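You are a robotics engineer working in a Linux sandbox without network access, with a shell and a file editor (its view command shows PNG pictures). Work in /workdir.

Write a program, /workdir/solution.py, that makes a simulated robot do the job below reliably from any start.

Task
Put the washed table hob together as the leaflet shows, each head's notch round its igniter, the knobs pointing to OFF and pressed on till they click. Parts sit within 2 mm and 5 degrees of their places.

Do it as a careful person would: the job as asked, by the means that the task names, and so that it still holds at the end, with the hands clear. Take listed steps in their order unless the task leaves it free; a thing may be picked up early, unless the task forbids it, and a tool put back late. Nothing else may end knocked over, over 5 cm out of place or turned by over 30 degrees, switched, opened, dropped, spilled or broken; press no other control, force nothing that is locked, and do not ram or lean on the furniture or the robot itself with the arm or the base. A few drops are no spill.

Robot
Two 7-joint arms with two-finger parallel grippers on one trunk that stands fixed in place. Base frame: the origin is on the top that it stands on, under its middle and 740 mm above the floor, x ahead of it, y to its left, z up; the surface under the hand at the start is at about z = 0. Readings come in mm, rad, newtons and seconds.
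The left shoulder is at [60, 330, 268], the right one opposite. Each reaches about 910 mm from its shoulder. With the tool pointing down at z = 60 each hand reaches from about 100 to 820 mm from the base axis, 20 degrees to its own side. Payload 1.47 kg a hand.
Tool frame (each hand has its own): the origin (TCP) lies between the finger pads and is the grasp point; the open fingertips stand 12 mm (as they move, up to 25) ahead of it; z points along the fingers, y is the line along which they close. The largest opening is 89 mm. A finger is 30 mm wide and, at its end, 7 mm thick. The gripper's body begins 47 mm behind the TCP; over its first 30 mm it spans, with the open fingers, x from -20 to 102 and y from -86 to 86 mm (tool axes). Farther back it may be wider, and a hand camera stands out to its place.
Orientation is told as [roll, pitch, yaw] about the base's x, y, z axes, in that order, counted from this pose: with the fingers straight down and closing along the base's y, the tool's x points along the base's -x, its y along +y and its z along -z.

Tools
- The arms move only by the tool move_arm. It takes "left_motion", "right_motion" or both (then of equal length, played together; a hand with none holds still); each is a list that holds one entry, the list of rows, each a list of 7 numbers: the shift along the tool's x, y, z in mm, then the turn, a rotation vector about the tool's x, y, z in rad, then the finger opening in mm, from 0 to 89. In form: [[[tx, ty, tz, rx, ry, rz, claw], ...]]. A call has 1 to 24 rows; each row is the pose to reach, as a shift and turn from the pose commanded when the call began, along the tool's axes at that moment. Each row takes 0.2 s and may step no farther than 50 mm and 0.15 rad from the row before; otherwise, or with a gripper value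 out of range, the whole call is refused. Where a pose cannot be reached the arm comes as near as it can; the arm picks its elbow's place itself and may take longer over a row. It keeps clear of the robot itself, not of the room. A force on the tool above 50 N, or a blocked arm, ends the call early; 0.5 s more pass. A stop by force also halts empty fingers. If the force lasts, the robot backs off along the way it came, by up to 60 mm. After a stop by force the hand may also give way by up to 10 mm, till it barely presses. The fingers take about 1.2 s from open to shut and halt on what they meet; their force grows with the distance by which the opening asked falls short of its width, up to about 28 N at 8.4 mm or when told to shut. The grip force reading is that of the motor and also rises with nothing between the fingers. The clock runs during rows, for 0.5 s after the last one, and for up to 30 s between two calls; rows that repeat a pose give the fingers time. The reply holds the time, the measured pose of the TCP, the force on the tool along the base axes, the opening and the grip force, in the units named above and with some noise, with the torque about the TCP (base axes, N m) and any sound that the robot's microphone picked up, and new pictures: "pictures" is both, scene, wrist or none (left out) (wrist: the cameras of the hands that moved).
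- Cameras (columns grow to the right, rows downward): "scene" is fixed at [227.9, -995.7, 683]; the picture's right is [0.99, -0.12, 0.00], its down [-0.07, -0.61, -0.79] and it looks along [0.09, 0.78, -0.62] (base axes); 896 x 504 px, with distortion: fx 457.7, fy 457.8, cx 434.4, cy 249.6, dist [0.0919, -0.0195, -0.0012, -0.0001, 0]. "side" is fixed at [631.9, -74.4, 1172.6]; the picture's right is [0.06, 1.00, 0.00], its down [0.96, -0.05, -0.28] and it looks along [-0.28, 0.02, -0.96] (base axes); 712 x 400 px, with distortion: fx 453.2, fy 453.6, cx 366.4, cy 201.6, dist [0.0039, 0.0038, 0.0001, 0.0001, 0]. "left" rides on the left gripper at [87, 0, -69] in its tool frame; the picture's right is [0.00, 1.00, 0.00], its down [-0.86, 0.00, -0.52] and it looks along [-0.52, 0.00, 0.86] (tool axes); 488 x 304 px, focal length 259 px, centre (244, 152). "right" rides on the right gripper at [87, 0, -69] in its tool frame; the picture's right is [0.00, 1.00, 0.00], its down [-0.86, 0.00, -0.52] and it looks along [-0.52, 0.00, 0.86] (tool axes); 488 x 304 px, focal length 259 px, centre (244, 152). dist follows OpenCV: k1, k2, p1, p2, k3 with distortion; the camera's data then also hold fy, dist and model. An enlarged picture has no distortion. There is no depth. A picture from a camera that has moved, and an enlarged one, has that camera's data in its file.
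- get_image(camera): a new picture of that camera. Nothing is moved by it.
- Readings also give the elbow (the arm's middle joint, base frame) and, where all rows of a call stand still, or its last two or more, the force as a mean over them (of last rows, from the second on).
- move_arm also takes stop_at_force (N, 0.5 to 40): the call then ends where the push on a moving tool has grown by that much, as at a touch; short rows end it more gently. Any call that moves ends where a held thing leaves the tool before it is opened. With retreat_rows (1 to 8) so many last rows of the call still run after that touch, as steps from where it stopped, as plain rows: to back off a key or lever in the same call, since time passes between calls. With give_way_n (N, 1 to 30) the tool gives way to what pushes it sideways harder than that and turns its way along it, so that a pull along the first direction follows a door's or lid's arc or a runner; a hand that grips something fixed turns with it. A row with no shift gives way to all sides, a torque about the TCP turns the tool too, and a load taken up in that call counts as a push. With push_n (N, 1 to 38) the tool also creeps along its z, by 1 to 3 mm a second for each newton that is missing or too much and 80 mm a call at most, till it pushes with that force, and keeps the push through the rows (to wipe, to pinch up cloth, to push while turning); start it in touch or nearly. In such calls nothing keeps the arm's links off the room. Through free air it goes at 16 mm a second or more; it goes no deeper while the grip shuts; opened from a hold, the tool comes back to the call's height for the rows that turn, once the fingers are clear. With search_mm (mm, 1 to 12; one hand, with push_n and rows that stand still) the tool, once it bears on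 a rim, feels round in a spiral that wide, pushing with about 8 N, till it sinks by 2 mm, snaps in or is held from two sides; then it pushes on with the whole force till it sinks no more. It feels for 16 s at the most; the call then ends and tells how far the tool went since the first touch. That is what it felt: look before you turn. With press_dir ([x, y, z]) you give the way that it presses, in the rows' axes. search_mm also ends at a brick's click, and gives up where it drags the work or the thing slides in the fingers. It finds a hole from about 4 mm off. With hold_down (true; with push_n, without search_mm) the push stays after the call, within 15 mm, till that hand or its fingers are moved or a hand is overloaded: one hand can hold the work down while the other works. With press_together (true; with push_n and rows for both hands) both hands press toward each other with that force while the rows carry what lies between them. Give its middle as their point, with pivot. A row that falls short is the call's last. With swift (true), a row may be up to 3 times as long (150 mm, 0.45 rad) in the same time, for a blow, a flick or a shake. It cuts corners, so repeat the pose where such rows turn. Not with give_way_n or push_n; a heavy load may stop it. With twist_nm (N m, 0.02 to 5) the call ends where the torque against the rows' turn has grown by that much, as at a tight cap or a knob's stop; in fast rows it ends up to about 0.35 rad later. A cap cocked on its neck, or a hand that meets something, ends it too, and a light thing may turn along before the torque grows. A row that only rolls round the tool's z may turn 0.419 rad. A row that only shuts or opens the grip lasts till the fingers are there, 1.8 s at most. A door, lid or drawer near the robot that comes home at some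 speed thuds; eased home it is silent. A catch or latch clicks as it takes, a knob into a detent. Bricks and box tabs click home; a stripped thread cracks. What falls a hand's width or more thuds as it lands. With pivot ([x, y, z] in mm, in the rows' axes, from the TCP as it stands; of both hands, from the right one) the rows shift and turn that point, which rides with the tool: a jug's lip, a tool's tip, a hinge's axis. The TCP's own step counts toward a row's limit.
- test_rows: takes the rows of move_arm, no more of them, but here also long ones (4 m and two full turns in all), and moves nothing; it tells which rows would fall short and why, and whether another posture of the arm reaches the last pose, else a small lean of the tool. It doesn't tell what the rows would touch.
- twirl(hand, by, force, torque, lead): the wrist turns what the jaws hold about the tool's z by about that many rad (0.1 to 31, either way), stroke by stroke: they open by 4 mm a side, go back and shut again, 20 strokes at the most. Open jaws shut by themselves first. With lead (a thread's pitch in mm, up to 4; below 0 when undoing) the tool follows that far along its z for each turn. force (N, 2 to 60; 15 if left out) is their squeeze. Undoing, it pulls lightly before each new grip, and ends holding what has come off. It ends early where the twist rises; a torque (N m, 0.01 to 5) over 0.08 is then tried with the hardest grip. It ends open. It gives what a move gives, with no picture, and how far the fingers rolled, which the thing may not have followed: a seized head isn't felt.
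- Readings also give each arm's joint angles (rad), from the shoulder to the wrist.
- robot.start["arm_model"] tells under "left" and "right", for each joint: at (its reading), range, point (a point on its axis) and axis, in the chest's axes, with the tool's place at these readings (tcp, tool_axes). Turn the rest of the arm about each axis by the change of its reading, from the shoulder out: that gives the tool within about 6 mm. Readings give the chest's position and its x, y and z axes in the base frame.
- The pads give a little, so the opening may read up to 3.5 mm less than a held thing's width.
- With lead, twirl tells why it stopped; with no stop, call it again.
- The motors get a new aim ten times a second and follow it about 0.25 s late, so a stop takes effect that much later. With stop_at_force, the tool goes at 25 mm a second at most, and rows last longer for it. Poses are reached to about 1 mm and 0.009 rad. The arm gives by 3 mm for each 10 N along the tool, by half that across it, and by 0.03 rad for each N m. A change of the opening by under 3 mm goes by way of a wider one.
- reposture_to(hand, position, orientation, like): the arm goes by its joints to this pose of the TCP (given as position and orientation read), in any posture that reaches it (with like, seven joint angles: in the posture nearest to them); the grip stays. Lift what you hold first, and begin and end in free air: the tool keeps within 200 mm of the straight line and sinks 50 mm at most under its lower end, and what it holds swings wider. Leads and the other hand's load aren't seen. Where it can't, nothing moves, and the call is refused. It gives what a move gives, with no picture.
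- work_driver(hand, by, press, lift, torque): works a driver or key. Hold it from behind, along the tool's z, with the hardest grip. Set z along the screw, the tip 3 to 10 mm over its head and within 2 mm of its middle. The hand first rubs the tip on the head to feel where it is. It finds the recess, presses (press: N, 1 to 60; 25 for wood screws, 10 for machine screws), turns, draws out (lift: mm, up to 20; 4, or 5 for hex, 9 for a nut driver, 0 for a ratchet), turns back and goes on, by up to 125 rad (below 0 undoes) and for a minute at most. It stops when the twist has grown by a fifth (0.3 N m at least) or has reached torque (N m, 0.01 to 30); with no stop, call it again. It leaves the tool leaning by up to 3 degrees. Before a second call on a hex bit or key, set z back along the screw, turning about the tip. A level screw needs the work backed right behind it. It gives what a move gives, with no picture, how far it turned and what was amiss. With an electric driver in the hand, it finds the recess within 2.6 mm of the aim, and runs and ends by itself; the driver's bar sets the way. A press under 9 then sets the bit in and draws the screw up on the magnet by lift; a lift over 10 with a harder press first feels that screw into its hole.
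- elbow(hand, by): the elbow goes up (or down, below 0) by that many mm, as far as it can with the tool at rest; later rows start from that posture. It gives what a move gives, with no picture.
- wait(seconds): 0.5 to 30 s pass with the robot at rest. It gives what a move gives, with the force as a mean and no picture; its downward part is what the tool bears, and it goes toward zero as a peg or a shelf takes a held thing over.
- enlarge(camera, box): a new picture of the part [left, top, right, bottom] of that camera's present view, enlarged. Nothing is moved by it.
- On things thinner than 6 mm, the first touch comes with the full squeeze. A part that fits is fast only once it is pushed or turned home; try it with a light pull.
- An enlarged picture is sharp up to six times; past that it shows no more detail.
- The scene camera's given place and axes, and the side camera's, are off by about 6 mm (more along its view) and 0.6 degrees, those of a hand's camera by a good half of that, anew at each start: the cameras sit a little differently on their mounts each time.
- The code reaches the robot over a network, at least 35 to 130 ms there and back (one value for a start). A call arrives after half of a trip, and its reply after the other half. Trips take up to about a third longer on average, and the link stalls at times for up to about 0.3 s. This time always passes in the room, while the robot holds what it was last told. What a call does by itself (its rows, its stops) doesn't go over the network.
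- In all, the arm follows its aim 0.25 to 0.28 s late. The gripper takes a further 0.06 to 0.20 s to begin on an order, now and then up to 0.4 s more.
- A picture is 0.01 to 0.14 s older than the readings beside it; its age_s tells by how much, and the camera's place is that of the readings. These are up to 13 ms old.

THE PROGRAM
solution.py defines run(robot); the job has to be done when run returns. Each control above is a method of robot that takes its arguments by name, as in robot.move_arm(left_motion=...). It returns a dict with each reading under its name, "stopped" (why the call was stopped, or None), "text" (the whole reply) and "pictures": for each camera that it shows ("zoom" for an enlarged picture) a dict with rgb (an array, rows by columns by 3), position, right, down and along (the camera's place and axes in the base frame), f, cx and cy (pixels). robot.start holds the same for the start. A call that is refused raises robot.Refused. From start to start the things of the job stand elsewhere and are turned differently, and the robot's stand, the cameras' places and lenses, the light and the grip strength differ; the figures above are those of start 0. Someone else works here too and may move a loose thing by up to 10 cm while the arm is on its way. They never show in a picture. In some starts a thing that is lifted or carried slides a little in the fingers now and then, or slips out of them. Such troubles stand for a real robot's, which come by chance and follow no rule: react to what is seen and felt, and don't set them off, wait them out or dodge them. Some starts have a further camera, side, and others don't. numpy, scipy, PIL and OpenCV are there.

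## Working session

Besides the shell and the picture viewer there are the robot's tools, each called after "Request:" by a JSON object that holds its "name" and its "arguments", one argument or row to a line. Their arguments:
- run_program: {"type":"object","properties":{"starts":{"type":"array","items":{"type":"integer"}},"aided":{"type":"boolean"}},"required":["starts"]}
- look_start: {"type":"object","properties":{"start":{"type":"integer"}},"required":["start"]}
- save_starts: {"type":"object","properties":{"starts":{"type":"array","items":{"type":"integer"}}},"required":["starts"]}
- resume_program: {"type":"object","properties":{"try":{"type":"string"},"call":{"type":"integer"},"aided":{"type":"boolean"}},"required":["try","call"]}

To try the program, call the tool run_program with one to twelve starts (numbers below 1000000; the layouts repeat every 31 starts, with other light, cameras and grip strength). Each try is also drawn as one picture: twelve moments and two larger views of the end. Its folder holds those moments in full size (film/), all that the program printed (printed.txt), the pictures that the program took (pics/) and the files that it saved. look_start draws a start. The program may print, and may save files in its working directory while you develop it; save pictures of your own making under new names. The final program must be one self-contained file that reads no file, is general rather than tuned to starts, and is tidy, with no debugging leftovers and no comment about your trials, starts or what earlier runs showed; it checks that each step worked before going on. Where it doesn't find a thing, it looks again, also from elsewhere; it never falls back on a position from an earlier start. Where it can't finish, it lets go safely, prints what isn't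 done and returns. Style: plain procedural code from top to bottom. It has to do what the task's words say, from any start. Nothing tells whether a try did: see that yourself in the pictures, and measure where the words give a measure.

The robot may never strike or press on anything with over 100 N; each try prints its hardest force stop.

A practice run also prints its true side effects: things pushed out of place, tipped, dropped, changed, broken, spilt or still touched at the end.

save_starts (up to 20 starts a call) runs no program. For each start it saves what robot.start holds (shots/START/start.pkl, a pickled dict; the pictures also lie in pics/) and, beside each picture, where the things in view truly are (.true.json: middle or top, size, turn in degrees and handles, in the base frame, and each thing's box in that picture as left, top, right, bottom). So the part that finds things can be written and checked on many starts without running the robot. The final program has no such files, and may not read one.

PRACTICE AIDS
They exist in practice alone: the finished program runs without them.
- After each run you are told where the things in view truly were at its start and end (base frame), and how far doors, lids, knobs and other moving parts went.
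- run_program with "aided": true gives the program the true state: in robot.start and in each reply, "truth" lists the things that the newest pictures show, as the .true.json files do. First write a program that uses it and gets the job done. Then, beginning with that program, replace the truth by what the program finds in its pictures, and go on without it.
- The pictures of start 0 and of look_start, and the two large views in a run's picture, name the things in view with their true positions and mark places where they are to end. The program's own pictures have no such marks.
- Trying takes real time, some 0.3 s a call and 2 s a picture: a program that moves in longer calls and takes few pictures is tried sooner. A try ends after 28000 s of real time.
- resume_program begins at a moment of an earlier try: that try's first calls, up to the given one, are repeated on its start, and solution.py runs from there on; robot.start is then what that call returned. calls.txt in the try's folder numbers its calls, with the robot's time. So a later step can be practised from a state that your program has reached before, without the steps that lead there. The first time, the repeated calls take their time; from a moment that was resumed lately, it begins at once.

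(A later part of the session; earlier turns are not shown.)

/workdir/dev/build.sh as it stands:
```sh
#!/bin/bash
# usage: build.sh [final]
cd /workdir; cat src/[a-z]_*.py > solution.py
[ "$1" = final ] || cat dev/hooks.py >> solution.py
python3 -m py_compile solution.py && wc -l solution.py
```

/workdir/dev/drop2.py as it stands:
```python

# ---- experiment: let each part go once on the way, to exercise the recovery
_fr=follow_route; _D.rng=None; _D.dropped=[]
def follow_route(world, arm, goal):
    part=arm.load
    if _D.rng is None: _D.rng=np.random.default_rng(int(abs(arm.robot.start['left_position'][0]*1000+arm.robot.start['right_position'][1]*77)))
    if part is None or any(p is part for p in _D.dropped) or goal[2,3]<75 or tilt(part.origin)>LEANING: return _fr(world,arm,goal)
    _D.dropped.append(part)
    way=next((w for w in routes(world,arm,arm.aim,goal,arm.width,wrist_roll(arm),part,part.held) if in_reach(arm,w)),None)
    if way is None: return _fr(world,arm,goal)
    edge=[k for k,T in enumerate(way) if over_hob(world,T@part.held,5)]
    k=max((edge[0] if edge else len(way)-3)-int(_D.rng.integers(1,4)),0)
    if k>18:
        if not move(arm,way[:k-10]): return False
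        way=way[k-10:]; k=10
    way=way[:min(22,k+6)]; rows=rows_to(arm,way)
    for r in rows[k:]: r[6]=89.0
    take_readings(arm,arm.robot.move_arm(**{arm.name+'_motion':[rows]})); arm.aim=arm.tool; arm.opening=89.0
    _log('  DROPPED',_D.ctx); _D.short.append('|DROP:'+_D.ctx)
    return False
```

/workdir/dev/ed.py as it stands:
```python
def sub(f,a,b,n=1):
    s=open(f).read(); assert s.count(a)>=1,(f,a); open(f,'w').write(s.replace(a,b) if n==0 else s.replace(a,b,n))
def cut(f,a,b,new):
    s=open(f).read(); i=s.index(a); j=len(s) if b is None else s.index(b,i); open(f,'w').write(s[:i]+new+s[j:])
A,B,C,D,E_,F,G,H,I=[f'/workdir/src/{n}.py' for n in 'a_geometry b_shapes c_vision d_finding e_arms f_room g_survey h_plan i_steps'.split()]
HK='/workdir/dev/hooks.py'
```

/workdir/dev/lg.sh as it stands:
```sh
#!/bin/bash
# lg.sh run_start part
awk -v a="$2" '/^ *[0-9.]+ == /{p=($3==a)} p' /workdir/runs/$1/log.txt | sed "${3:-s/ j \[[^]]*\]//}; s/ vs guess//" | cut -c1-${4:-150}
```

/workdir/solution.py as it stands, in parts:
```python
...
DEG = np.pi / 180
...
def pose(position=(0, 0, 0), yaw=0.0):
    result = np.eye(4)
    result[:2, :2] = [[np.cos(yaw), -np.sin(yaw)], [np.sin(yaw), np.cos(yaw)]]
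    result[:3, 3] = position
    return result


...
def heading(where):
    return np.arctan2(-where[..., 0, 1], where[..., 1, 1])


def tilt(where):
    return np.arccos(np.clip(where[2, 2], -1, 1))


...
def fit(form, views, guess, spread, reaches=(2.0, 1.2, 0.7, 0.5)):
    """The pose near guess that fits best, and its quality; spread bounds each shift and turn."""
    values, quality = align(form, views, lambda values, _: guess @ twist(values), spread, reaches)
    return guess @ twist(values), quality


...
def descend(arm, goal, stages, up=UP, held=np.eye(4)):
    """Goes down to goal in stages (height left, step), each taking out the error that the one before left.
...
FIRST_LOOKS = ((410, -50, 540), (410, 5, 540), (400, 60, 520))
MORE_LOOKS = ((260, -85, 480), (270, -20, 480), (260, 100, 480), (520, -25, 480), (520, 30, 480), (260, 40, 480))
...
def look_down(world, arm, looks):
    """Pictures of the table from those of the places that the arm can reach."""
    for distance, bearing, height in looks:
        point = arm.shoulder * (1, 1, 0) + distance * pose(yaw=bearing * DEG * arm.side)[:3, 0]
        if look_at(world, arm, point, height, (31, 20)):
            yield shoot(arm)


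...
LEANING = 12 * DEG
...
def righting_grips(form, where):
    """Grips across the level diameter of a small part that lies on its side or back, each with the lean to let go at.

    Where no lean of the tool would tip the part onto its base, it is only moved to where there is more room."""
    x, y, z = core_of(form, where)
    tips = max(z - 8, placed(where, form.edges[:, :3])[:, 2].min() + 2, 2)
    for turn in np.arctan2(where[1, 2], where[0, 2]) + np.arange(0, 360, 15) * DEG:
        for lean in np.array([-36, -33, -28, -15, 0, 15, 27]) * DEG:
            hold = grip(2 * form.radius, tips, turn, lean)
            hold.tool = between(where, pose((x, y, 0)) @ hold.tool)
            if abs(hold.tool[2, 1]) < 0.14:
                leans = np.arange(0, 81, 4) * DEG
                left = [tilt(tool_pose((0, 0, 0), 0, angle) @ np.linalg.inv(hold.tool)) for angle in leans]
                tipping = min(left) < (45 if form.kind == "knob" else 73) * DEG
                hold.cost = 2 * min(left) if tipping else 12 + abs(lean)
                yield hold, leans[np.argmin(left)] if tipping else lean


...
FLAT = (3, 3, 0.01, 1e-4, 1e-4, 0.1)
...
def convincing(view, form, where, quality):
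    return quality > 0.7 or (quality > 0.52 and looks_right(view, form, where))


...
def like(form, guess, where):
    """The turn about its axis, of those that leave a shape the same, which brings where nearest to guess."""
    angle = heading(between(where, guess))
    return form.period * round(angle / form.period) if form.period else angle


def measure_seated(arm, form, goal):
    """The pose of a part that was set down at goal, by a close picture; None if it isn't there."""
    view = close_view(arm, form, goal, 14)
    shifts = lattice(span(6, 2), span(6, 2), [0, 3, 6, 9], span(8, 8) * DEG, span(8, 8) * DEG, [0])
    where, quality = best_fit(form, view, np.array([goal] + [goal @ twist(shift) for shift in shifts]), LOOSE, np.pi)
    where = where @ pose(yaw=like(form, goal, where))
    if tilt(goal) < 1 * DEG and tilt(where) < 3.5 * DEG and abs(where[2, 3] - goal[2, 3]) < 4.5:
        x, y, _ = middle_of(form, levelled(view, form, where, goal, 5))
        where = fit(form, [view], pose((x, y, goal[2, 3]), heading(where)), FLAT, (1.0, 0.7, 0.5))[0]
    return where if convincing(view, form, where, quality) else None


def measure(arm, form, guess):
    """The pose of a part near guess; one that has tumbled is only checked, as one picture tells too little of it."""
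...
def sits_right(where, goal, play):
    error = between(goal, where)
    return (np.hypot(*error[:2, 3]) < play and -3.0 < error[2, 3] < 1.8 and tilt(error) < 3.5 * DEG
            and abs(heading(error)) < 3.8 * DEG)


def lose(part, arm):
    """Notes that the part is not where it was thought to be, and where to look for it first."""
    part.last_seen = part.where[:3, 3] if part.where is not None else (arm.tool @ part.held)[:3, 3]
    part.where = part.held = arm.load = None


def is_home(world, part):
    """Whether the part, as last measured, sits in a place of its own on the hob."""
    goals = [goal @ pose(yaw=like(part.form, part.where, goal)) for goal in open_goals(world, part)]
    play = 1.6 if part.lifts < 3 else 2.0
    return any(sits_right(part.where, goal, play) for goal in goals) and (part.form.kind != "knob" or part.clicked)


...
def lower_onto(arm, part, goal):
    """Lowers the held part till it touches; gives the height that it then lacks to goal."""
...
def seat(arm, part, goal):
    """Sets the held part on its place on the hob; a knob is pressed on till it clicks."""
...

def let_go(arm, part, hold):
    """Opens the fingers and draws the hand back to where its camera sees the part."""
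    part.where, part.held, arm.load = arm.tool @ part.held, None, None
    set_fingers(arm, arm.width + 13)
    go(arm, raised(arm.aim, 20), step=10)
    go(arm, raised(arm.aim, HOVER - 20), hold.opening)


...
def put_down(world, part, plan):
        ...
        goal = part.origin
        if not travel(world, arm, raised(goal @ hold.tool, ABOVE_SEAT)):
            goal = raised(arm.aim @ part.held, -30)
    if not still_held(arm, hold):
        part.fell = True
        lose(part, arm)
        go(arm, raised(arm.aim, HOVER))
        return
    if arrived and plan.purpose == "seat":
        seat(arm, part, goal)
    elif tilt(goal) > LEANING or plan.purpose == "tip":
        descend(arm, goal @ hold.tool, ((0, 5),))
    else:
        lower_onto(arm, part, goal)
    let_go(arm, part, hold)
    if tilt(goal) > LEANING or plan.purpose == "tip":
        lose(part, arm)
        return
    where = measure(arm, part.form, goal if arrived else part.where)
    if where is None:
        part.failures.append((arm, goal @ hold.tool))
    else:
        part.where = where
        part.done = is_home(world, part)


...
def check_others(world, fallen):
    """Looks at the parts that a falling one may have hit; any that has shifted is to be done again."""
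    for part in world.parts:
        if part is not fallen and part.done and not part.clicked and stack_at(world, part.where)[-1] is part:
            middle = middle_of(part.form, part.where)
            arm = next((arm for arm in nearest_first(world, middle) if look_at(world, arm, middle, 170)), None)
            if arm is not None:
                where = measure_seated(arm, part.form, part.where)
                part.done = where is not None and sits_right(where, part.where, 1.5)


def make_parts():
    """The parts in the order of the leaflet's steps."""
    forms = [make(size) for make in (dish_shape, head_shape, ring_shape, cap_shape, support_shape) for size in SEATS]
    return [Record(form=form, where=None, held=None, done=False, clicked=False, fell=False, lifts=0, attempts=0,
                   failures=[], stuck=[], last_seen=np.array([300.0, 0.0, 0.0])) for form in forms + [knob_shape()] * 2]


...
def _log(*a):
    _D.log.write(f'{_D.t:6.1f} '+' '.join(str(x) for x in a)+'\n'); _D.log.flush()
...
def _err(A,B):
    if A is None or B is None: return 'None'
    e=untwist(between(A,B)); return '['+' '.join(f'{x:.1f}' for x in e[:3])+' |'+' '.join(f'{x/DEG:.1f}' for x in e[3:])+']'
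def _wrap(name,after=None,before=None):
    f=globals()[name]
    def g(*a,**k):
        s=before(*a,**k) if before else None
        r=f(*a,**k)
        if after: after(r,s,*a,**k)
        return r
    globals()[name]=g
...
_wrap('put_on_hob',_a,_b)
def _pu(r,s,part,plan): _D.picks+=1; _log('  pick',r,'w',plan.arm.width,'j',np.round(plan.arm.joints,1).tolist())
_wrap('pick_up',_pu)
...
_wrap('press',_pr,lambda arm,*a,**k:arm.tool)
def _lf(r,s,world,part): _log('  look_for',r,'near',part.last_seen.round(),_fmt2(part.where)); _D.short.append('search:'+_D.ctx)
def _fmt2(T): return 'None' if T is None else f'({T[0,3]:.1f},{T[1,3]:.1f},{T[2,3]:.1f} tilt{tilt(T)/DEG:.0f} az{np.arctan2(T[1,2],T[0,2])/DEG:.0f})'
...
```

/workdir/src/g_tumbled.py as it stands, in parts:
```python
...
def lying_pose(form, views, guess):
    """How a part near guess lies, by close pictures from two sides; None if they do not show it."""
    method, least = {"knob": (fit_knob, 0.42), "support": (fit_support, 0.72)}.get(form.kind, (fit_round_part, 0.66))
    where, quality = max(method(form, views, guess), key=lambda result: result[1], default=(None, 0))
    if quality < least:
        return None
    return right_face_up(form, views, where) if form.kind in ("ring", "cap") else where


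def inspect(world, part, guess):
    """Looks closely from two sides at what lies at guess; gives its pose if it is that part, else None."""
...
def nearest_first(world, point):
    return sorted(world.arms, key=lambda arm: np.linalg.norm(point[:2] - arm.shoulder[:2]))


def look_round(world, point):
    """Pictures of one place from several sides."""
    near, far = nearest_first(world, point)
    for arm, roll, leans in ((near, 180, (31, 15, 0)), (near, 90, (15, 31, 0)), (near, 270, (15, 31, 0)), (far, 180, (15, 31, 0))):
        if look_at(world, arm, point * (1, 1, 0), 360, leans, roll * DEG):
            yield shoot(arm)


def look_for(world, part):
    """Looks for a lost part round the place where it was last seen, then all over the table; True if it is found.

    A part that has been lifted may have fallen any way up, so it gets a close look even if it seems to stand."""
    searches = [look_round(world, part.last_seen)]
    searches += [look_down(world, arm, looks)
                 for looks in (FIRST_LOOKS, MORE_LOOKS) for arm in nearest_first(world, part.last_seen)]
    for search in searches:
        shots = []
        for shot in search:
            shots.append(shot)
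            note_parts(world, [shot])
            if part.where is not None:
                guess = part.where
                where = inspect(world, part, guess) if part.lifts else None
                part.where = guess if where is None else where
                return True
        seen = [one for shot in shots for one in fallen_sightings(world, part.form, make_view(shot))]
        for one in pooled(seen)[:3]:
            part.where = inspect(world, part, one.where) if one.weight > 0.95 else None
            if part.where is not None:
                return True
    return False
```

```bash
cd /workdir; dev/lg.sh 017_start19 Ldish | cut -c1-200 | head -14; dev/lg.sh 017_start19 Sring | cut -c1-200;  dev/lg.sh 017_start0 Sring | cut -c1-200; dev/lg.sh 017_start11 Sring | cut -c1-200 | sed -n 5,10p;  dev/lg.sh 017_start11 Shead | cut -c1-200 | sed -n 5,30p
```

```text
  99.2 == Ldish (227.2,490.5,-0.0 y0.0 t0.0)
 123.9   reposture right True [-2.8, 1.4, 2.5, 2.0, -0.9, 2.2, 1.1] [-1.5, -0.6, -0.0, 2.2, -0.0, 1.5, 0.0]
 123.9  plan left seat cost1.1 w4 (185.3,532.4,28.7 y-135.0 t0.0) roll167-> (392.6,186.4,90.7 y150.0 t0.0) roll173
 127.2   standing s035.pkl q0.88 (227.7,489.9,-0.0 y0.3 t0.0) [0.5 -0.6 -0.0 |0.0 0.0 0.3]
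 136.3   pick False w 22.6
 136.3  plan left seat cost0.9 w4 (212.4,547.1,28.7 y-165.0 t0.0) roll140-> (404.9,177.0,90.7 y135.0 t0.0) roll159
 138.2   standing s036.pkl q0.07 None [13.5 3.6 0.0 |-0.0 0.0 -0.0]
 140.7   look_for True near [228. 490.  -0.] (217.8,403.1,-0.0 tilt0 az-140)
 140.7  plan left seat cost1.1 w4 (275.0,387.8,28.7 y-105.0 t0.0) roll240-> (347.7,77.9,90.7 y165.0 t0.0) roll206
 144.3   standing s038.pkl q0.91 (217.0,402.7,0.0 y2.1 t0.0) [-0.8 -0.4 0.0 |-0.0 0.0 2.2]
 152.3   pick True w 4.8
 155.6   DROPPED Ldish
 166.0    inspect s041.pkl (273.9,288.1,-0.0 tilt0 az51) -> (274.0,287.7,0.0 tilt0 az0) q0.99
 166.0   look_for True near [345. 168.  92.] (274.0,287.7,0.0 tilt0 az0)
 774.2 == Sring (173.9,-336.8,-0.0 y0.0 t0.0)
 774.2    unreachable right (178.3,-334.2,29.2 y-150.0 t27.0) right hand would fall short: row 10 (row 10: the arm would meet the robot's body; short 
 783.5  plan right seat cost1.5 w43 (178.3,-334.2,29.2 y-150.0 t27.0) roll196-> (365.6,-37.4,111.2 y-120.0 t27.0) roll193
 788.7   standing s095.pkl q0.94 (172.6,-336.8,0.0 y-0.0 t0.0) [-1.2 -0.0 0.0 |-0.0 0.0 -0.0]
 790.1    ! right (180.0,-335.2,98.2 y-150.3 t27.1) w 60.7 F [0.1 0.  0. ] None {'right hand out of reach, approached as far as the arm can': "row 2 (
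 791.1   pick False w 60.7
 791.1  plan right seat cost1.5 w43 (177.8,-336.8,29.2 y-180.0 t27.0) roll182-> (366.7,-38.3,111.2 y-135.0 t27.0) roll181
 793.1   standing s096.pkl q0.94 (172.7,-336.7,-0.0 y-1.5 t0.0) [0.1 0.1 -0.0 |-0.0 -0.0 -1.5]
 801.6   pick True w 42.7
 805.6   DROPPED Sring
 817.6    inspect s099.pkl (301.9,-158.7,-0.0 tilt0 az102) -> (301.0,-159.2,-0.0 tilt0 az0) q0.92
 817.6   look_for True near [366. -43. 108.] (301.0,-159.2,-0.0 tilt0 az0)
 817.6  plan right seat cost1.5 w43 (301.0,-161.2,27.8 y-90.5 t10.0) roll242-> (362.1,-43.6,109.8 y-120.0 t10.0) roll198
 820.5   standing s100.pkl q0.92 (301.2,-158.8,-0.0 y-0.9 t0.0) [0.1 0.5 -0.0 |-0.0 -0.0 -0.5]
 829.0   pick True w 42.4
 831.5   held s101.pkl q0.81 w 42.4 slide(tool) [-0.4 -0.9 -0.1 |-0.2 0.9 -0.0]
 836.2   lowered short 0.1 xy err [0.7 0.5] F [-1.  -0.1 -0.6] w 42.4
 839.7   seated s102.pkl q0.86 (363.8,-41.4,82.0 y-30.0 t0.0) [0.4 0.8 0.0 |-0.0 0.0 -0.0]
 855.6   seated s103.pkl q0.84 (362.9,134.8,82.0 y75.0 t0.0) [0.1 0.2 -0.0 |0.0 0.0 0.0]
 855.6   check_others []
 556.5 == Sring (274.4,-444.5,-0.0 y0.0 t0.0)
 556.5  plan right seat cost0.1 w43 (274.4,-444.5,25.8 y165.0 t0.0) roll193-> (369.4,-57.5,107.8 y-121.9 t0.0) roll197
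 562.1   standing s081.pkl q0.87 (274.0,-444.3,0.0 y0.1 t0.0) [-0.4 0.2 0.0 |0.0 0.0 0.1]
 570.5   pick True w 42.2
 574.1   DROPPED Sring
 583.6    inspect s084.pkl (312.8,-254.5,-0.0 tilt0 az115) -> (313.3,-255.3,-0.0 tilt0 az0) q0.94
 583.6   look_for True near [ 333. -149.   90.] (313.3,-255.3,-0.0 tilt0 az0)
 583.6  plan right seat cost0.8 w43 (313.3,-255.3,25.8 y92.5 t0.0) roll76-> (369.4,-57.5,107.8 y-166.9 t0.0) roll152
 590.7   standing s085.pkl q0.83 (313.3,-255.4,0.0 y2.5 t0.0) [0.0 -0.1 0.0 |-0.0 0.0 0.0]
 600.6   pick False w 60.6
 600.6  plan right seat cost1.1 w43 (312.9,-257.3,27.8 y-102.5 t10.0) roll250-> (368.3,-59.2,109.8 y-121.9 t10.0) roll199
 607.1   standing s086.pkl q0.01 None [-13.4 18.6 -0.0 |0.0 0.0 0.0]
 617.2    inspect s089.pkl (247.3,-235.5,-0.0 tilt0 az-160) -> (247.0,-236.0,-0.0 tilt0 az0) q0.80
 617.2   look_for True near [ 313. -255.    0.] (247.0,-236.0,-0.0 tilt0 az0)
 617.2  plan right seat cost3.0 w43 (247.6,-237.9,27.8 y-74.9 t10.0) roll271-> (368.3,-59.2,109.8 y-121.9 t10.0) roll199
 620.4   standing s090.pkl q0.92 (247.1,-236.0,0.0 y0.1 t0.0) [0.1 -0.1 0.0 |-0.0 -0.0 -0.0]
 629.0   pick True w 42.5
 632.1   held s091.pkl q0.89 w 42.5 slide(tool) [0.4 0.1 0.1 |0.0 0.2 0.0]
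 637.3   lowered short -0.0 xy err [0.2 0.3] F [0.  0.3 1.1] w 42.5
 641.0   seated s092.pkl q0.90 (369.5,-57.4,82.0 y-46.9 t0.0) [0.0 0.2 0.0 |-0.0 -0.0 -0.0]
 643.8   seated s093.pkl q0.67 (192.9,-51.9,82.0 y-61.9 t0.0) [0.3 0.1 0.0 |-0.0 -0.0 -0.0]
 643.8   check_others []
 828.8   DROPPED Sring
 840.7    inspect s105.pkl (410.9,84.6,-0.0 tilt0 az67) -> None q0.63
 840.7   look_for True near [426. 195. 100.] (410.9,84.6,-0.0 tilt0 az67)
 840.7  plan left seat cost8.2 w43 (411.4,82.7,27.8 y105.0 t10.0) roll144-> (442.4,259.1,109.8 y145.0 t10.0) roll158
 853.4   standing s106.pkl q0.87 (411.7,84.7,0.0 y-1.4 t0.0) [0.8 0.1 0.0 |-0.0 -0.0 -1.4]
 862.3   pick True w 42.8
 524.2   DROPPED Shead
 562.1    fallen 1.45(598.4,319.9,25.5 tilt167 az174) 1.22(344.5,270.1,74.1 tilt52 az-147) 1.21(354.8,240.3,75.6 tilt56 az-180)
 562.1    fallen 1.34(357.2,233.9,75.6 tilt56 az-180) 1.28(351.6,202.4,73.1 tilt49 az160) 1.24(600.8,322.1,1.4 tilt13 az-175)
 562.1    fallen 1.38(592.8,321.0,25.7 tilt164 az37) 1.28(450.5,156.3,70.5 tilt42 az-82) 1.19(316.0,304.4,72.4 tilt47 az-115)
 562.1    fallen 1.49(592.7,318.5,0.7 tilt9 az48) 1.30(353.6,240.1,75.6 tilt56 az-180) 1.06(331.4,226.4,91.0 tilt127 az9)
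 613.7    inspect s076.pkl (592.7,318.5,0.7 tilt9 az48) -> None q0.66
 625.7    inspect s078.pkl (357.2,233.9,75.6 tilt56 az-180) -> None q0.33
 636.9    inspect s080.pkl (351.6,202.4,73.1 tilt49 az160) -> None q0.49
 655.9    fallen 1.11(289.4,123.3,72.1 tilt46 az108) 1.11(317.1,112.5,90.9 tilt137 az-56) 1.07(265.4,87.3,72.1 tilt46 az108)
 655.9    fallen 1.45(593.1,322.4,25.2 tilt171 az-48) 1.13(628.7,302.1,20.4 tilt81 az-99) 1.06(453.3,201.9,70.5 tilt42 az-82)
 655.9    fallen
 683.6    inspect s085.pkl (593.1,322.4,25.2 tilt171 az-48) -> (596.4,320.5,23.3 tilt180 az-104) q0.75
 683.6   look_for True near [477. 299.  91.] (596.4,320.5,23.3 tilt180 az-104)
 683.6  plan left tip cost4.8 w44 (598.0,326.8,28.4 y-103.8 t36.0) roll242-> (585.0,595.0,51.6 y116.8 t80.0) roll67
 689.1   lying check s086.pkl True
 698.0   pick True w 44.7
 720.8    inspect s089.pkl (583.1,602.8,0.0 tilt0 az95) -> (583.5,603.2,-0.0 tilt0 az0) q0.66
 720.8   look_for True near [590. 588.  46.] (583.5,603.2,-0.0 tilt0 az0)
 720.8  plan left seat cost1.7 w45 (583.5,603.2,32.9 y-52.8 t0.0) roll280-> (440.8,260.2,95.9 y100.0 t0.0) roll110
 726.2   standing s090.pkl q0.75 (582.9,603.5,0.0 y127.6 t0.0) [0.7 0.3 0.0 |-0.0 -0.0 0.3]
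 735.0   pick True w 44.9
 742.3   held s091.pkl q0.88 w 44.9 slide(tool) [-0.1 0.0 -0.0 |-0.2 -0.4 -0.6]
 747.6   lowered short 0.5 xy err [-0.1  0.1] F [-0.4 -0.3  0.9] w 44.9
 751.1   seated s092.pkl q0.83 (440.0,260.1,63.0 y-79.7 t0.0) [-0.1 -0.8 0.0 |-0.0 0.0 0.3]
 754.1   seated s093.pkl q0.80 (266.2,229.8,63.0 y-81.0 t0.0) [-0.0 -0.0 -0.0 |0.0 -0.0 -1.1]
 754.1   check_others []
```

```bash
cd /workdir; python3 - <<'EOF'
exec(open('/workdir/dev/ed.py').read())
T='/workdir/src/g_tumbled.py'
sub(T,"(fit_round_part, 0.66)","(fit_round_part, 0.58)")
cut(T,'def look_for(','''    for search in searches:''','''def look_for(world, part):
    """Looks for a lost part round the place where it was last seen, then all over the table; True if it is found.

    A part that has been lifted may lie any way up, so it gets a close look even if it seems to stand."""
    point = part.last_seen[:3, 3]
    if part.lifts and not part.adrift:
        part.where = inspect(world, part, part.last_seen)
        if part.where is not None:
            return True
    searches = [look_round(world, point)]
    searches += [look_down(world, arm, looks) for looks in (FIRST_LOOKS, MORE_LOOKS) for arm in nearest_first(world, point)]
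''')
cut(I,'def lose(','def is_home','''def lose(part, arm):
    """Notes that the part is not where it was thought to be; one that left the fingers is adrift."""
    part.adrift = part.where is None
    part.last_seen = arm.tool @ part.held if part.adrift else part.where
    part.where = part.held = arm.load = None


''')
sub(I,'''    let_go(arm, part, hold)
    if tilt(goal) > LEANING or plan.purpose == "tip":
        lose(part, arm)
        return
''','''    let_go(arm, part, hold)
''')
cut(I,'''    if arrived and plan.purpose == "seat":
        seat''','''    where = measure(arm, part.form, goal if''','''    if tilt(goal) > LEANING or plan.purpose == "tip":
        descend(arm, goal @ hold.tool, ((0, 5),))
        lose(part, arm)
        let_go(arm, hold)
        return
    if arrived and plan.purpose == "seat":
        seat(arm, part, goal)
    else:
        lower_onto(arm, part, goal)
    part.where, part.held, arm.load = arm.tool @ part.held, None, None
    let_go(arm, hold)
''')
sub(I,'''def let_go(arm, part, hold):
    """Opens the fingers and draws the hand back to where its camera sees the part."""
    part.where, part.held, arm.load = arm.tool @ part.held, None, None
''','''def let_go(arm, hold):
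    """Opens the fingers and draws the hand back to where its camera sees the part."""
''')
sub(I,'''        where = fit(form, [view], pose((x, y, goal[2, 3]), heading(where)), FLAT, (1.0, 0.7, 0.5))[0]
    return where if convincing(view, form, where, quality) else None''','''        where = fit(form, [view], pose((x, y, goal[2, 3]), heading(where)), FLAT, (1.0, 0.7, 0.5))[0]
    return where if convincing(view, form, where, quality) and tilt(where) < LEANING else None''')
sub(I,'''"""The pose of a part that was set down at goal, by a close picture; None if it isn't there."""''','''"""The pose of a part that was set down at goal, by a close picture; None if it isn't there or leans much."""''')
sub(I,'''                where = measure_seated(arm, part.form, part.where)
                part.done = where is not None and sits_right(where, part.where, 1.5)
''','''                where = measure_seated(arm, part.form, part.where)
                part.done = where is not None and sits_right(where, part.where @ pose(yaw=like(part.form, where, part.where)), 1.5)
''')
sub(I,'''clicked=False, fell=False, lifts=0, attempts=0,
                   failures=[], stuck=[], last_seen=np.array([300.0, 0.0, 0.0]))''','''clicked=False, fell=False, lifts=0, attempts=0,
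                   failures=[], stuck=[], last_seen=pose((300, 0, 0)))''')
sub(H,"np.array([-36, -33, -28, -15, 0, 15, 27])","np.array([-33, -28, -15, 0, 15, 27])")
sub(H,"leans = np.arange(0, 81, 4) * DEG","leans = np.arange(0, 85, 4) * DEG")
sub(HK,"part.last_seen.round()","part.last_seen[:3,3].round()")
sub(HK,"def _pu(r,s,part,plan):","_wrap('descend',lambda r,s,arm,goal,stages,*a,**k:not r and len(stages)<4 and _log('   touch at',_err(goal,arm.tool),'F',arm.force))\ndef _pu(r,s,part,plan):")
EOF
dev/build.sh; cat dev/drop2.py >> solution.py; sed -n '/^def put_down/,/^def put_on_hob/p' solution.py
```

```text
1880 solution.py
def put_down(world, part, plan):
    """Sets the held part down at the plan's goal, or else where it came from, and checks how it stands."""
    arm, hold, goal = plan.arm, plan.grip, plan.goal
    arrived = carry(world, part, plan)
    if not arrived and still_held(arm, hold):
        part.failures.append((arm, part.origin @ hold.tool))
        part.stuck.append((arm.name, plan.purpose))
        goal = part.origin
        if not travel(world, arm, raised(goal @ hold.tool, ABOVE_SEAT)):
            goal = raised(arm.aim @ part.held, -30)
    if not still_held(arm, hold):
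        part.fell = True
        lose(part, arm)
        go(arm, raised(arm.aim, HOVER))
        return
    if tilt(goal) > LEANING or plan.purpose == "tip":
        descend(arm, goal @ hold.tool, ((0, 5),))
        lose(part, arm)
        let_go(arm, hold)
        return
    if arrived and plan.purpose == "seat":
        seat(arm, part, goal)
    else:
        lower_onto(arm, part, goal)
    part.where, part.held, arm.load = arm.tool @ part.held, None, None
    let_go(arm, hold)
    where = measure(arm, part.form, goal if arrived else part.where)
    if where is None:
        part.failures.append((arm, goal @ hold.tool))
    else:
        part.where = where
        part.done = is_home(world, part)


def put_on_hob(world, part):
```

Request:
{"name": "run_program", "arguments": {
  "starts": [0,11,9,24]
}}

```text
start 0: the program ran to its end; ended at 1609 s after 966 calls; force stops 0; side effects: none; picture: runs/018_start0/film.png
truly, at the start (base frame, mm): table hob body middle [277.0, -73.0, 40.0], turned -2.0 degrees; large spill dish middle [256.0, 232.0, 8.0], turned 64.0 degrees; large burner head middle [220.0, -599.0, 12.0], turned 9.0 degrees; large flame ring middle [327.0, 387.0, 6.0], turned 126.0 degrees; large burner cap middle [524.0, -576.0, 8.0], turned 88.0 degrees; large pan support middle [416.0, -390.0, 28.0], turned -54.0 degrees; small spill dish middle [210.0, -299.0, 8.0], turned 7.0 degrees; small burner head middle [428.0, 359.0, 12.0], turned -54.0 degrees; small flame ring middle [274.0, -444.0, 6.0], turned 66.0 degrees; small burner cap middle [214.0, 364.0, 8.0], turned 88.0 degrees; small pan support middle [442.0, 185.0, 28.0], turned -117.0 degrees; hob knob middle [675.0, 128.0, 14.0], turned -32.0 degrees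; hob knob middle [614.0, -528.0, 14.0], turned 142.0 degrees; table hob leaflet middle [657.0, -225.0, 133.0], turned -82.0 degrees
truly, at the end (base frame, mm): table hob body middle [277.0, -74.0, 40.0], turned -2.0 degrees; large spill dish middle [192.0, -51.0, 70.0], turned 8.0 degrees; large burner head middle [192.0, -52.0, 75.0], turned -2.0 degrees; large flame ring middle [192.0, -52.0, 88.0], turned 54.0 degrees; large burner cap middle [193.0, -53.0, 96.0], turned 66.0 degrees; large pan support middle [193.0, -51.0, 90.0], turned 88.0 degrees; small spill dish middle [369.0, -57.0, 70.0], turned 73.0 degrees; small burner head middle [369.0, -57.0, 75.0], turned -1.0 degrees; small flame ring middle [370.0, -57.0, 88.0], turned -161.0 degrees; small burner cap middle [369.0, -58.0, 96.0], turned 55.0 degrees; small pan support middle [370.0, -58.0, 90.0], turned 178.0 degrees; hob knob middle [366.0, -174.0, 79.0], turned -2.0 degrees; hob knob middle [189.0, -169.0, 79.0], turned -2.0 degrees
The hob is put together.
|DROP:Ldish search:Ldish Ldish:2picks |DROP:Sdish search:Sdish Sdish:2picks search:Lhead |DROP:Lhead insp:t180 search:Lhead tip:Lhead insp:t180 search:Lhead tip:Lhead search:Lhead search:Lhead Lhead:6picks |DROP:Shead search:Shead Shead:2picks |DROP:Lring search:Lring Lring:2picks |DROP:Sring search:Sring Sring:2picks |DROP:Lcap noroute:Lcap insp:t179 search:Lcap repost tip:Lcap search:Lcap Lcap:3picks |DROP:Scap insp:t178 search:Scap tip:Scap SLIP:Scap search:Scap Scap:3picks |DROP:Lsupport insp:t36 search:Lsupport press:Lsupport Lsupport:3picks |DROP:Ssupport insp:t19 search:Ssupport Ssupport:2picks |DROP:knob search:knob knob:2picks noroute:knob knob:2picks refusals 15

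start 11: the program ran to its end; ended at 1612 s after 916 calls; force stops 0; side effects: none; picture: runs/018_start11/film.png
truly, at the start (base frame, mm): table hob body middle [354.0, 225.0, 40.0], turned 10.0 degrees; large spill dish middle [134.0, 497.0, 8.0], turned 117.0 degrees; large burner head middle [303.0, -307.0, 12.0], turned 159.0 degrees; large flame ring middle [305.0, 468.0, 6.0], turned -78.0 degrees; large burner cap middle [585.0, -294.0, 8.0], turned -174.0 degrees; large pan support middle [442.0, -145.0, 28.0], turned -68.0 degrees; small spill dish middle [204.0, -71.0, 8.0], turned -41.0 degrees; small burner head middle [564.0, 620.0, 12.0], turned 150.0 degrees; small flame ring middle [300.0, -219.0, 6.0], turned 108.0 degrees; small burner cap middle [316.0, 541.0, 8.0], turned -92.0 degrees; small pan support middle [472.0, 467.0, 28.0], turned 99.0 degrees; hob knob middle [633.0, 413.0, 14.0], turned 175.0 degrees; hob knob middle [356.0, 29.0, 14.0], turned -109.0 degrees; table hob leaflet middle [662.0, 81.0, 133.0], turned -90.0 degrees
truly, at the end (base frame, mm): table hob body middle [354.0, 225.0, 40.0], turned 10.0 degrees; large spill dish middle [267.0, 229.0, 70.0], turned -46.0 degrees; large burner head middle [266.0, 230.0, 75.0], turned 10.0 degrees; large flame ring middle [266.0, 229.0, 88.0], turned 153.0 degrees; large burner cap middle [266.0, 229.0, 96.0], turned -104.0 degrees; large pan support middle [268.0, 231.0, 90.0], turned 10.0 degrees; small spill dish middle [441.0, 261.0, 70.0], turned 31.0 degrees; small burner head middle [441.0, 260.0, 75.0], turned 9.0 degrees; small flame ring middle [441.0, 260.0, 88.0], turned 174.0 degrees; small burner cap middle [440.0, 260.0, 96.0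], turned 37.0 degrees; small pan support middle [441.0, 261.0, 90.0], turned 100.0 degrees; hob knob middle [551.0, 226.0, 21.0], turned 87.0 degrees; hob knob middle [287.0, 114.0, 79.0], turned 10.0 degrees
Not done: knob.
|DROP:Ldish insp:t35 search:Ldish Ldish:2picks |DROP:Sdish search:Sdish Sdish:2picks |DROP:Lhead insp:t180 search:Lhead tip:Lhead search:Lhead Lhead:3picks |DROP:Shead search:Shead insp:None search:Shead Shead:3picks |DROP:Lring search:Lring Lring:2picks |DROP:Sring search:Sring Sring:2picks |DROP:Lcap repost search:Lcap Lcap:2picks |DROP:Scap insp:t178 search:Scap tip:Scap insp:t177 search:Scap tip:Scap search:Scap Scap:4picks |DROP:Lsupport insp:t35 search:Lsupport Lsupport:2picks |DROP:Ssupport insp:t37 search:Ssupport Ssupport:2picks |DROP:knob search:knob knob:2picks |DROP:knob insp:None insp:None insp:None insp:None insp:None insp:None insp:None insp:None insp:t93 search:knob knob:1picks:FAILED refusals 0

start 9: the program ran to its end; ended at 1260 s after 811 calls; force stops 0; side effects: none; picture: runs/018_start9/film.png
truly, at the start (base frame, mm): table hob body middle [269.0, -77.0, 40.0], turned -179.0 degrees; large spill dish middle [288.0, 194.0, 8.0], turned -56.0 degrees; large burner head middle [176.0, -543.0, 12.0], turned 43.0 degrees; large flame ring middle [300.0, 421.0, 6.0], turned -22.0 degrees; large burner cap middle [404.0, -587.0, 8.0], turned 69.0 degrees; large pan support middle [476.0, -392.0, 28.0], turned -65.0 degrees; small spill dish middle [280.0, -318.0, 8.0], turned -100.0 degrees; small burner head middle [530.0, 63.0, 12.0], turned -12.0 degrees; small flame ring middle [136.0, -430.0, 6.0], turned -144.0 degrees; small burner cap middle [50.0, 220.0, 8.0], turned -149.0 degrees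; small pan support middle [483.0, 184.0, 28.0], turned -114.0 degrees; hob knob middle [456.0, 409.0, 14.0], turned 45.0 degrees; hob knob middle [609.0, -545.0, 14.0], turned 82.0 degrees; table hob leaflet middle [687.0, -86.0, 133.0], turned -89.0 degrees
truly, at the end (base frame, mm): table hob body middle [269.0, -77.0, 40.0], turned -179.0 degrees; large spill dish middle [354.0, -94.0, 70.0], turned -91.0 degrees; large burner head middle [354.0, -94.0, 75.0], turned -180.0 degrees; large flame ring middle [354.0, -94.0, 88.0], turned -109.0 degrees; large burner cap middle [354.0, -94.0, 96.0], turned 65.0 degrees; large pan support middle [355.0, -94.0, 90.0], turned 1.0 degrees; small spill dish middle [177.0, -96.0, 70.0], turned -65.0 degrees; small burner head middle [177.0, -97.0, 75.0], turned -180.0 degrees; small flame ring middle [178.0, -97.0, 88.0], turned 10.0 degrees; small burner cap middle [178.0, -97.0, 96.0], turned -158.0 degrees; small pan support middle [176.0, -96.0, 90.0], turned -179.0 degrees; hob knob middle [176.0, 20.0, 79.0], turned -179.0 degrees; hob knob middle [353.0, 22.0, 79.0], turned -179.0 degrees
The hob is put together.
|DROP:Ldish search:Ldish Ldish:2picks |DROP:Sdish insp:t40 search:Sdish Sdish:2picks SLIP:Lhead |DROP:Lhead search:Lhead Lhead:2picks |DROP:Shead search:Shead Shead:2picks |DROP:Lring search:Lring SLIP:Lring search:Lring Lring:3picks |DROP:Sring search:Sring Sring:2picks |DROP:Lcap insp:t178 search:Lcap tip:Lcap search:Lcap Lcap:3picks |DROP:Scap search:Scap Scap:2picks |DROP:Lsupport insp:t43 search:Lsupport Lsupport:2picks |DROP:Ssupport search:Ssupport Ssupport:3picks |DROP:knob search:knob press:knob knob:2picks SLIP:knob |DROP:knob search:knob press:knob knob:2picks refusals 0

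start 24: the program ran to its end; ended at 1103 s after 762 calls; force stops 0; side effects: none; picture: runs/018_start24/film.png
truly, at the start (base frame, mm): table hob body middle [334.0, 166.0, 40.0], turned -179.0 degrees; large spill dish middle [217.0, 423.0, 8.0], turned 74.0 degrees; large burner head middle [313.0, -329.0, 12.0], turned 134.0 degrees; large flame ring middle [77.0, 560.0, 6.0], turned 86.0 degrees; large burner cap middle [531.0, -353.0, 8.0], turned -67.0 degrees; large pan support middle [450.0, -143.0, 28.0], turned -67.0 degrees; small spill dish middle [274.0, -50.0, 8.0], turned 17.0 degrees; small burner head middle [188.0, 550.0, 12.0], turned 32.0 degrees; small flame ring middle [230.0, -290.0, 6.0], turned 116.0 degrees; small burner cap middle [413.0, 633.0, 8.0], turned -47.0 degrees; small pan support middle [416.0, 408.0, 28.0], turned 105.0 degrees; hob knob middle [536.0, 557.0, 14.0], turned 12.0 degrees; hob knob middle [318.0, -237.0, 14.0], turned -46.0 degrees; table hob leaflet middle [642.0, 221.0, 133.0], turned -93.0 degrees
truly, at the end (base frame, mm): table hob body middle [334.0, 166.0, 40.0], turned -179.0 degrees; large spill dish middle [419.0, 148.0, 70.0], turned -10.0 degrees; large burner head middle [420.0, 148.0, 75.0], turned -179.0 degrees; large flame ring middle [419.0, 148.0, 88.0], turned -61.0 degrees; large burner cap middle [419.0, 148.0, 96.0], turned 28.0 degrees; large pan support middle [419.0, 148.0, 90.0], turned 3.0 degrees; small spill dish middle [243.0, 145.0, 70.0], turned 53.0 degrees; small burner head middle [242.0, 145.0, 75.0], turned -179.0 degrees; small flame ring middle [242.0, 146.0, 88.0], turned 122.0 degrees; small burner cap middle [242.0, 146.0, 96.0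], turned -128.0 degrees; small pan support middle [243.0, 145.0, 90.0], turned 2.0 degrees; hob knob middle [417.0, 265.0, 79.0], turned -178.0 degrees; hob knob middle [240.0, 263.0, 79.0], turned -176.0 degrees
The hob is put together.
repost |DROP:Ldish search:Ldish Ldish:2picks |DROP:Sdish search:Sdish Sdish:2picks |DROP:Lhead search:Lhead Lhead:2picks |DROP:Shead search:Shead relay:Shead SLIP:Shead search:Shead insp:None search:Shead relay:Shead Shead:5picks |DROP:Lring search:Lring Lring:2picks |DROP:Sring search:Sring Sring:2picks |DROP:Lcap search:Lcap Lcap:2picks |DROP:Scap search:Scap Scap:2picks |DROP:Lsupport insp:t30 search:Lsupport Lsupport:2picks SLIP:Ssupport |DROP:Ssupport search:Ssupport Ssupport:2picks |DROP:knob search:knob knob:2picks |DROP:knob search:knob knob:2picks refusals 0
```

```bash
cd /workdir; tail -62 runs/018_start11/log.txt | cut -c1-200 | grep -v 'plan None' | grep -v 'fallen$'; dev/lg.sh 018_start0 Lhead | cut -c1-190 | grep -v fallen
```

```text
1220.1   pick True w 38.0 j [1.7, -1.2, -1.7, 1.8, -0.6, 1.5, 0.4]
1222.6   held s146.pkl q0.76 w 38.0 slide(tool) [-0.0 1.6 0.0 |-0.5 -0.4 0.1]
1227.7   lowered short 0.6 xy err [-0.2  0.4] F [-0.1  0.2 -2.5] w 38.0 j [1.7, -0.8, -1.4, 2.4, -0.9, 1.1, 1.0]
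1231.2   seated s147.pkl q0.67 (440.6,260.8,62.0 y9.8 t0.0) vs guess [-0.1 0.5 0.0 |-0.0 -0.0 -0.3]
1234.4   seated s148.pkl q0.73 (267.5,230.6,62.0 y100.5 t0.0) vs guess [0.4 0.1 0.0 |0.0 -0.0 0.3]
1234.4   check_others []
1234.4 == knob (282.6,55.0,-0.0 y-143.5 t0.0)
1234.4  plan left j [1.4, -1.2, -0.8, 2.8, -0.8, 1.5, 0.7] seat cost4.9 w35 (282.6,55.0,26.6 y96.5 t0.0) roll148-> (287.0,114.0,91.6 y-19.9 t0.0) roll24
1238.3   standing s149.pkl q0.74 (282.3,55.7,-0.0 y-143.7 t0.0) vs guess [-0.2 -0.7 -0.0 |0.0 -0.0 -0.2]
1246.5   pick True w 35.2 j [2.4, -0.8, -1.6, 2.6, -1.1, 0.9, 0.2]
1249.6   DROPPED knob
1273.8    inspect s152.pkl (314.8,-35.8,0.0 tilt0 az160) -> (314.6,-35.8,-0.0 tilt0 az0) q0.76
1273.8   look_for True near [287.  93.  89.] (314.6,-35.8,-0.0 tilt0 az0)
1273.8  plan right j [-0.6, -0.7, 1.3, 2.6, 1.2, 1.0, -1.7] seat cost0.6 w12 (314.6,-35.8,40.1 y160.2 t0.0) roll111-> (287.0,114.0,105.1 y-79.9 t0.0) roll217
1282.3   standing s153.pkl q0.65 (314.5,-35.4,-0.0 y-20.5 t0.0) vs guess [-0.3 0.3 -0.0 |0.0 -0.0 -0.7]
1290.5   pick True w 12.0 j [-0.8, -1.1, 1.6, 2.4, 1.2, 1.2, 0.4]
1294.8   held s154.pkl q0.73 w 12.0 slide(tool) [1.2 -0.3 -0.0 |0.0 3.1 -0.5]
1299.9    ! right (287.3,114.3,106.5 y-79.8 t2.3) w 12.0 F [-0.1  1.  -1.6] None {'heard': 'snap'}
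1299.9   lowered short 0.2 xy err [0.2 0.6] F [-0.1  1.  -1.6] w 12.0 j [-0.9, -0.8, 1.8, 2.0, 0.9, 1.1, -1.2]
1303.5   seated s155.pkl q0.77 (287.2,113.7,65.0 y100.2 t0.0) vs guess [-0.3 -0.0 0.0 |0.0 -0.0 0.1]
1321.7   seated s156.pkl q0.69 (267.5,230.5,62.0 y100.5 t0.0) vs guess [0.3 0.1 0.0 |0.0 -0.0 0.3]
1324.6   seated s157.pkl q0.69 (440.7,260.8,62.0 y9.8 t0.0) vs guess [0.1 0.1 0.0 |-0.0 0.0 -0.0]
1324.6   check_others []
1324.6 == knob (631.7,412.1,0.0 y-92.5 t0.0)
1324.6  plan left j [1.5, -0.7, -1.2, 2.4, -0.7, 1.1, 0.6] seat cost0.8 w12 (631.7,412.1,40.1 y-92.5 t0.0) roll259-> (461.3,145.1,105.1 y100.1 t0.0) roll125
1329.3   standing s158.pkl q0.67 (633.0,412.7,-0.0 y-95.2 t0.0) vs guess [-0.6 1.3 -0.0 |0.0 -0.0 -2.7]
1337.4   pick True w 12.0 j [2.3, -0.8, -2.3, 1.7, -0.7, 1.0, 1.8]
1341.9   DROPPED knob
1378.1    fallen 1.22(536.5,216.4,72.8 tilt110 az1) 1.22(453.6,210.0,91.8 tilt111 az-84) 1.14(408.5,240.4,142.0 tilt110 az1)
1378.1    fallen 1.36(553.2,161.4,16.9 tilt70 az-2) 1.36(514.9,119.2,17.9 tilt84 az91) 1.30(533.2,177.4,78.9 tilt70 az-2)
1378.1    fallen 1.47(522.9,326.8,18.0 tilt88 az-164) 1.44(526.9,290.8,18.0 tilt88 az-164) 1.29(306.7,283.8,80.7 tilt103 az66)
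1378.1    fallen 1.53(524.5,306.4,18.0 tilt88 az-164) 1.37(532.7,284.3,17.8 tilt83 az176) 1.18(524.5,329.5,17.2 tilt73 az-172)
1424.3    inspect s164.pkl (524.5,306.4,18.0 tilt88 az-164) -> None q0.38
1433.8    inspect s166.pkl (553.2,161.4,16.9 tilt70 az-2) -> None q0.38
1440.8    inspect s168.pkl (532.7,284.3,17.8 tilt83 az176) -> None q0.36
1455.7    fallen 1.31(250.1,78.6,76.9 tilt111 az-84) 1.30(318.8,87.0,79.9 tilt96 az-92) 1.28(286.8,75.1,17.9 tilt84 az91)
1455.7    fallen 1.23(537.6,244.0,67.9 tilt103 az66) 1.05(547.3,223.8,16.7 tilt69 az83) 1.03(445.0,311.2,79.8 tilt81 az-99)
1455.7    fallen 1.06(136.7,807.4,19.8 tilt111 az-84) 1.06(112.7,807.4,19.8 tilt111 az-84) 1.02(503.0,857.0,23.6 tilt107 az171)
1483.5    inspect s173.pkl (250.1,78.6,76.9 tilt111 az-84) -> None q0.28
1492.8    inspect s175.pkl (318.8,87.0,79.9 tilt96 az-92) -> None q0.36
1506.5    inspect s177.pkl (286.8,75.1,17.9 tilt84 az91) -> None q0.40
1533.7    fallen 1.24(506.6,114.4,17.3 tilt75 az103) 1.21(474.6,110.4,17.3 tilt75 az103) 1.19(444.7,109.6,76.1 tilt111 az-84)
1533.7    fallen 1.14(217.6,-506.8,18.1 tilt99 az98) 1.10(257.6,-506.8,18.1 tilt99 az98) 1.07(644.0,-512.0,18.2 tilt100 az-124)
1533.7    fallen 1.30(114.8,-538.3,17.9 tilt97 az46) 1.20(91.8,-539.1,18.0 tilt88 az58) 1.11(96.3,-516.4,19.1 tilt105 az-104)
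1566.3    inspect s182.pkl (114.8,-538.3,17.9 tilt97 az46) -> None q0.30
1585.0    inspect s184.pkl (506.6,114.4,17.3 tilt75 az103) -> None q0.32
1596.1    inspect s186.pkl (474.6,110.4,17.3 tilt75 az103) -> (456.2,142.2,19.6 tilt93 az-79) q0.45
1596.1   look_for True near [492. 170.  88.] (456.2,142.2,19.6 tilt93 az-79)
1612.0 END |DROP:Ldish insp:t35 search:Ldish Ldish:2picks |DROP:Sdish search:Sdish Sdish:2picks |DROP:Lhead insp:t180 search:Lhead tip:Lhead search:Lhead Lhead:3picks |DROP:Shead search:Shead insp:Non
 264.5 == Lhead (220.0,-599.8,-0.0 y-79.9 t0.0)
 264.5  plan right seat cost1.5 w56 (220.0,-599.8,31.2 y100.1 t0.0) roll159-> (192.4,-51.6,94.2 y88.1 t0.0) roll24
 271.3   standing s050.pkl q0.80 (220.0,-599.8,-0.0 y-80.9 t0.0) [0.1 0.1 -0.0 |-0.0 -0.0 -1.0]
 281.7   pick False w 73.8
 281.7  plan right seat cost1.9 w56 (220.0,-599.8,31.2 y129.1 t0.0) roll188-> (192.4,-51.6,94.2 y118.1 t0.0) roll54
 283.6   standing s051.pkl q0.00 None [0.0 0.0 0.0 |-0.0 -0.0 -100.0]
 286.3   look_for True near [ 220. -600.   -0.] (234.6,-689.5,-0.0 tilt0 az118)
 286.3  plan right seat cost2.7 w56 (234.6,-689.5,31.2 y57.5 t0.0) roll122-> (192.4,-51.6,94.2 y43.1 t0.0) roll339
 290.8   standing s053.pkl q0.80 (234.8,-689.6,0.0 y-77.1 t0.0) [0.1 0.1 0.0 |-0.0 0.0 0.3]
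 299.5   pick True w 55.4
 309.2   DROPPED Lhead
 400.1    inspect s059.pkl (203.7,-239.9,27.7 tilt160 az122) -> (198.1,-237.8,23.3 tilt180 az3) q0.82
 400.1   look_for True near [ 247. -159.   92.] (198.1,-237.8,23.3 tilt180 az3)
 400.1    unreachable right (199.9,-242.8,27.2 y108.3 t33.0) right hand would fall short: row 9 (row 9: the arm would meet the robot's body; short by 
 409.8    unreachable right (199.9,-242.8,27.2 y108.3 t33.0) right hand would fall short: row 9 (row 9: the arm would meet the robot's body; short by 
 409.8    unreachable right (199.9,-242.8,27.2 y108.3 t33.0) right hand would fall short: row 9 (row 9: the arm would meet the robot's body; short by 
 409.8    unreachable right (199.9,-242.8,27.2 y108.3 t33.0) right hand would fall short: row 9 (row 9: the arm would meet the robot's body; short by 
 409.8  plan left tip cost17.2 w55 (198.2,-237.8,23.6 y93.3 t0.0) roll170-> (200.0,140.0,28.4 y36.4 t0.0) roll90
 424.7   lying check s060.pkl True
 433.5   pick True w 55.7
 524.3    inspect s066.pkl (204.0,142.6,26.7 tilt167 az174) -> (200.2,141.0,22.8 tilt180 az-72) q0.80
 524.3   look_for True near [200. 141.  28.] (200.2,141.0,22.8 tilt180 az-72)
 524.3  plan left tip cost2.9 w55 (205.4,139.8,27.2 y168.0 t33.0) roll206-> (235.0,175.0,56.8 y48.5 t84.0) roll43
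 530.5   lying check s067.pkl True
 539.6   pick True w 55.5
 561.4    inspect s070.pkl (252.5,193.1,-0.0 tilt0 az-89) -> (253.8,192.8,0.0 tilt0 az0) q0.91
 561.4   look_for True near [231. 170.  53.] (253.8,192.8,0.0 tilt0 az0)
 561.4  plan left seat cost1.0 w56 (253.8,192.8,31.2 y-94.3 t0.0) roll301-> (192.4,-51.6,94.2 y88.1 t0.0) roll159
 567.6   standing s071.pkl q0.83 (253.2,193.2,-0.0 y84.9 t0.0) [0.3 0.6 -0.0 |-0.0 -0.0 -0.8]
 579.8   pick False w 73.3
 590.9    inspect s074.pkl (252.9,193.3,-0.0 tilt0 az-88) -> (253.3,193.3,-0.0 tilt0 az0) q0.83
 590.9   look_for True near [253. 193.  14.] (253.3,193.3,-0.0 tilt0 az0)
 590.9  plan left seat cost1.7 w56 (253.3,193.3,31.2 y-124.5 t0.0) roll271-> (192.4,-51.6,94.2 y58.1 t0.0) roll129
 595.8   standing s075.pkl q0.85 (253.6,193.0,-0.0 y86.0 t0.0) [-0.3 -0.4 -0.0 |-0.0 -0.0 0.5]
 604.3   pick True w 55.6
 611.0   held s076.pkl q0.78 w 55.6 slide(tool) [0.1 0.1 0.0 |-0.2 -0.1 0.8]
 616.1   lowered short 0.1 xy err [-0.4 -0.7] F [ 1.3 -0.4  1.1] w 55.6
 619.6   seated s077.pkl q0.80 (192.0,-52.3,63.0 y-91.7 t0.0) [0.6 -0.4 0.0 |0.0 0.0 0.1]
 637.9   seated s078.pkl q0.83 (369.5,-57.0,62.0 y31.1 t0.0) [0.5 -0.0 -0.0 |0.0 -0.0 1.1]
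 637.9   check_others []
```

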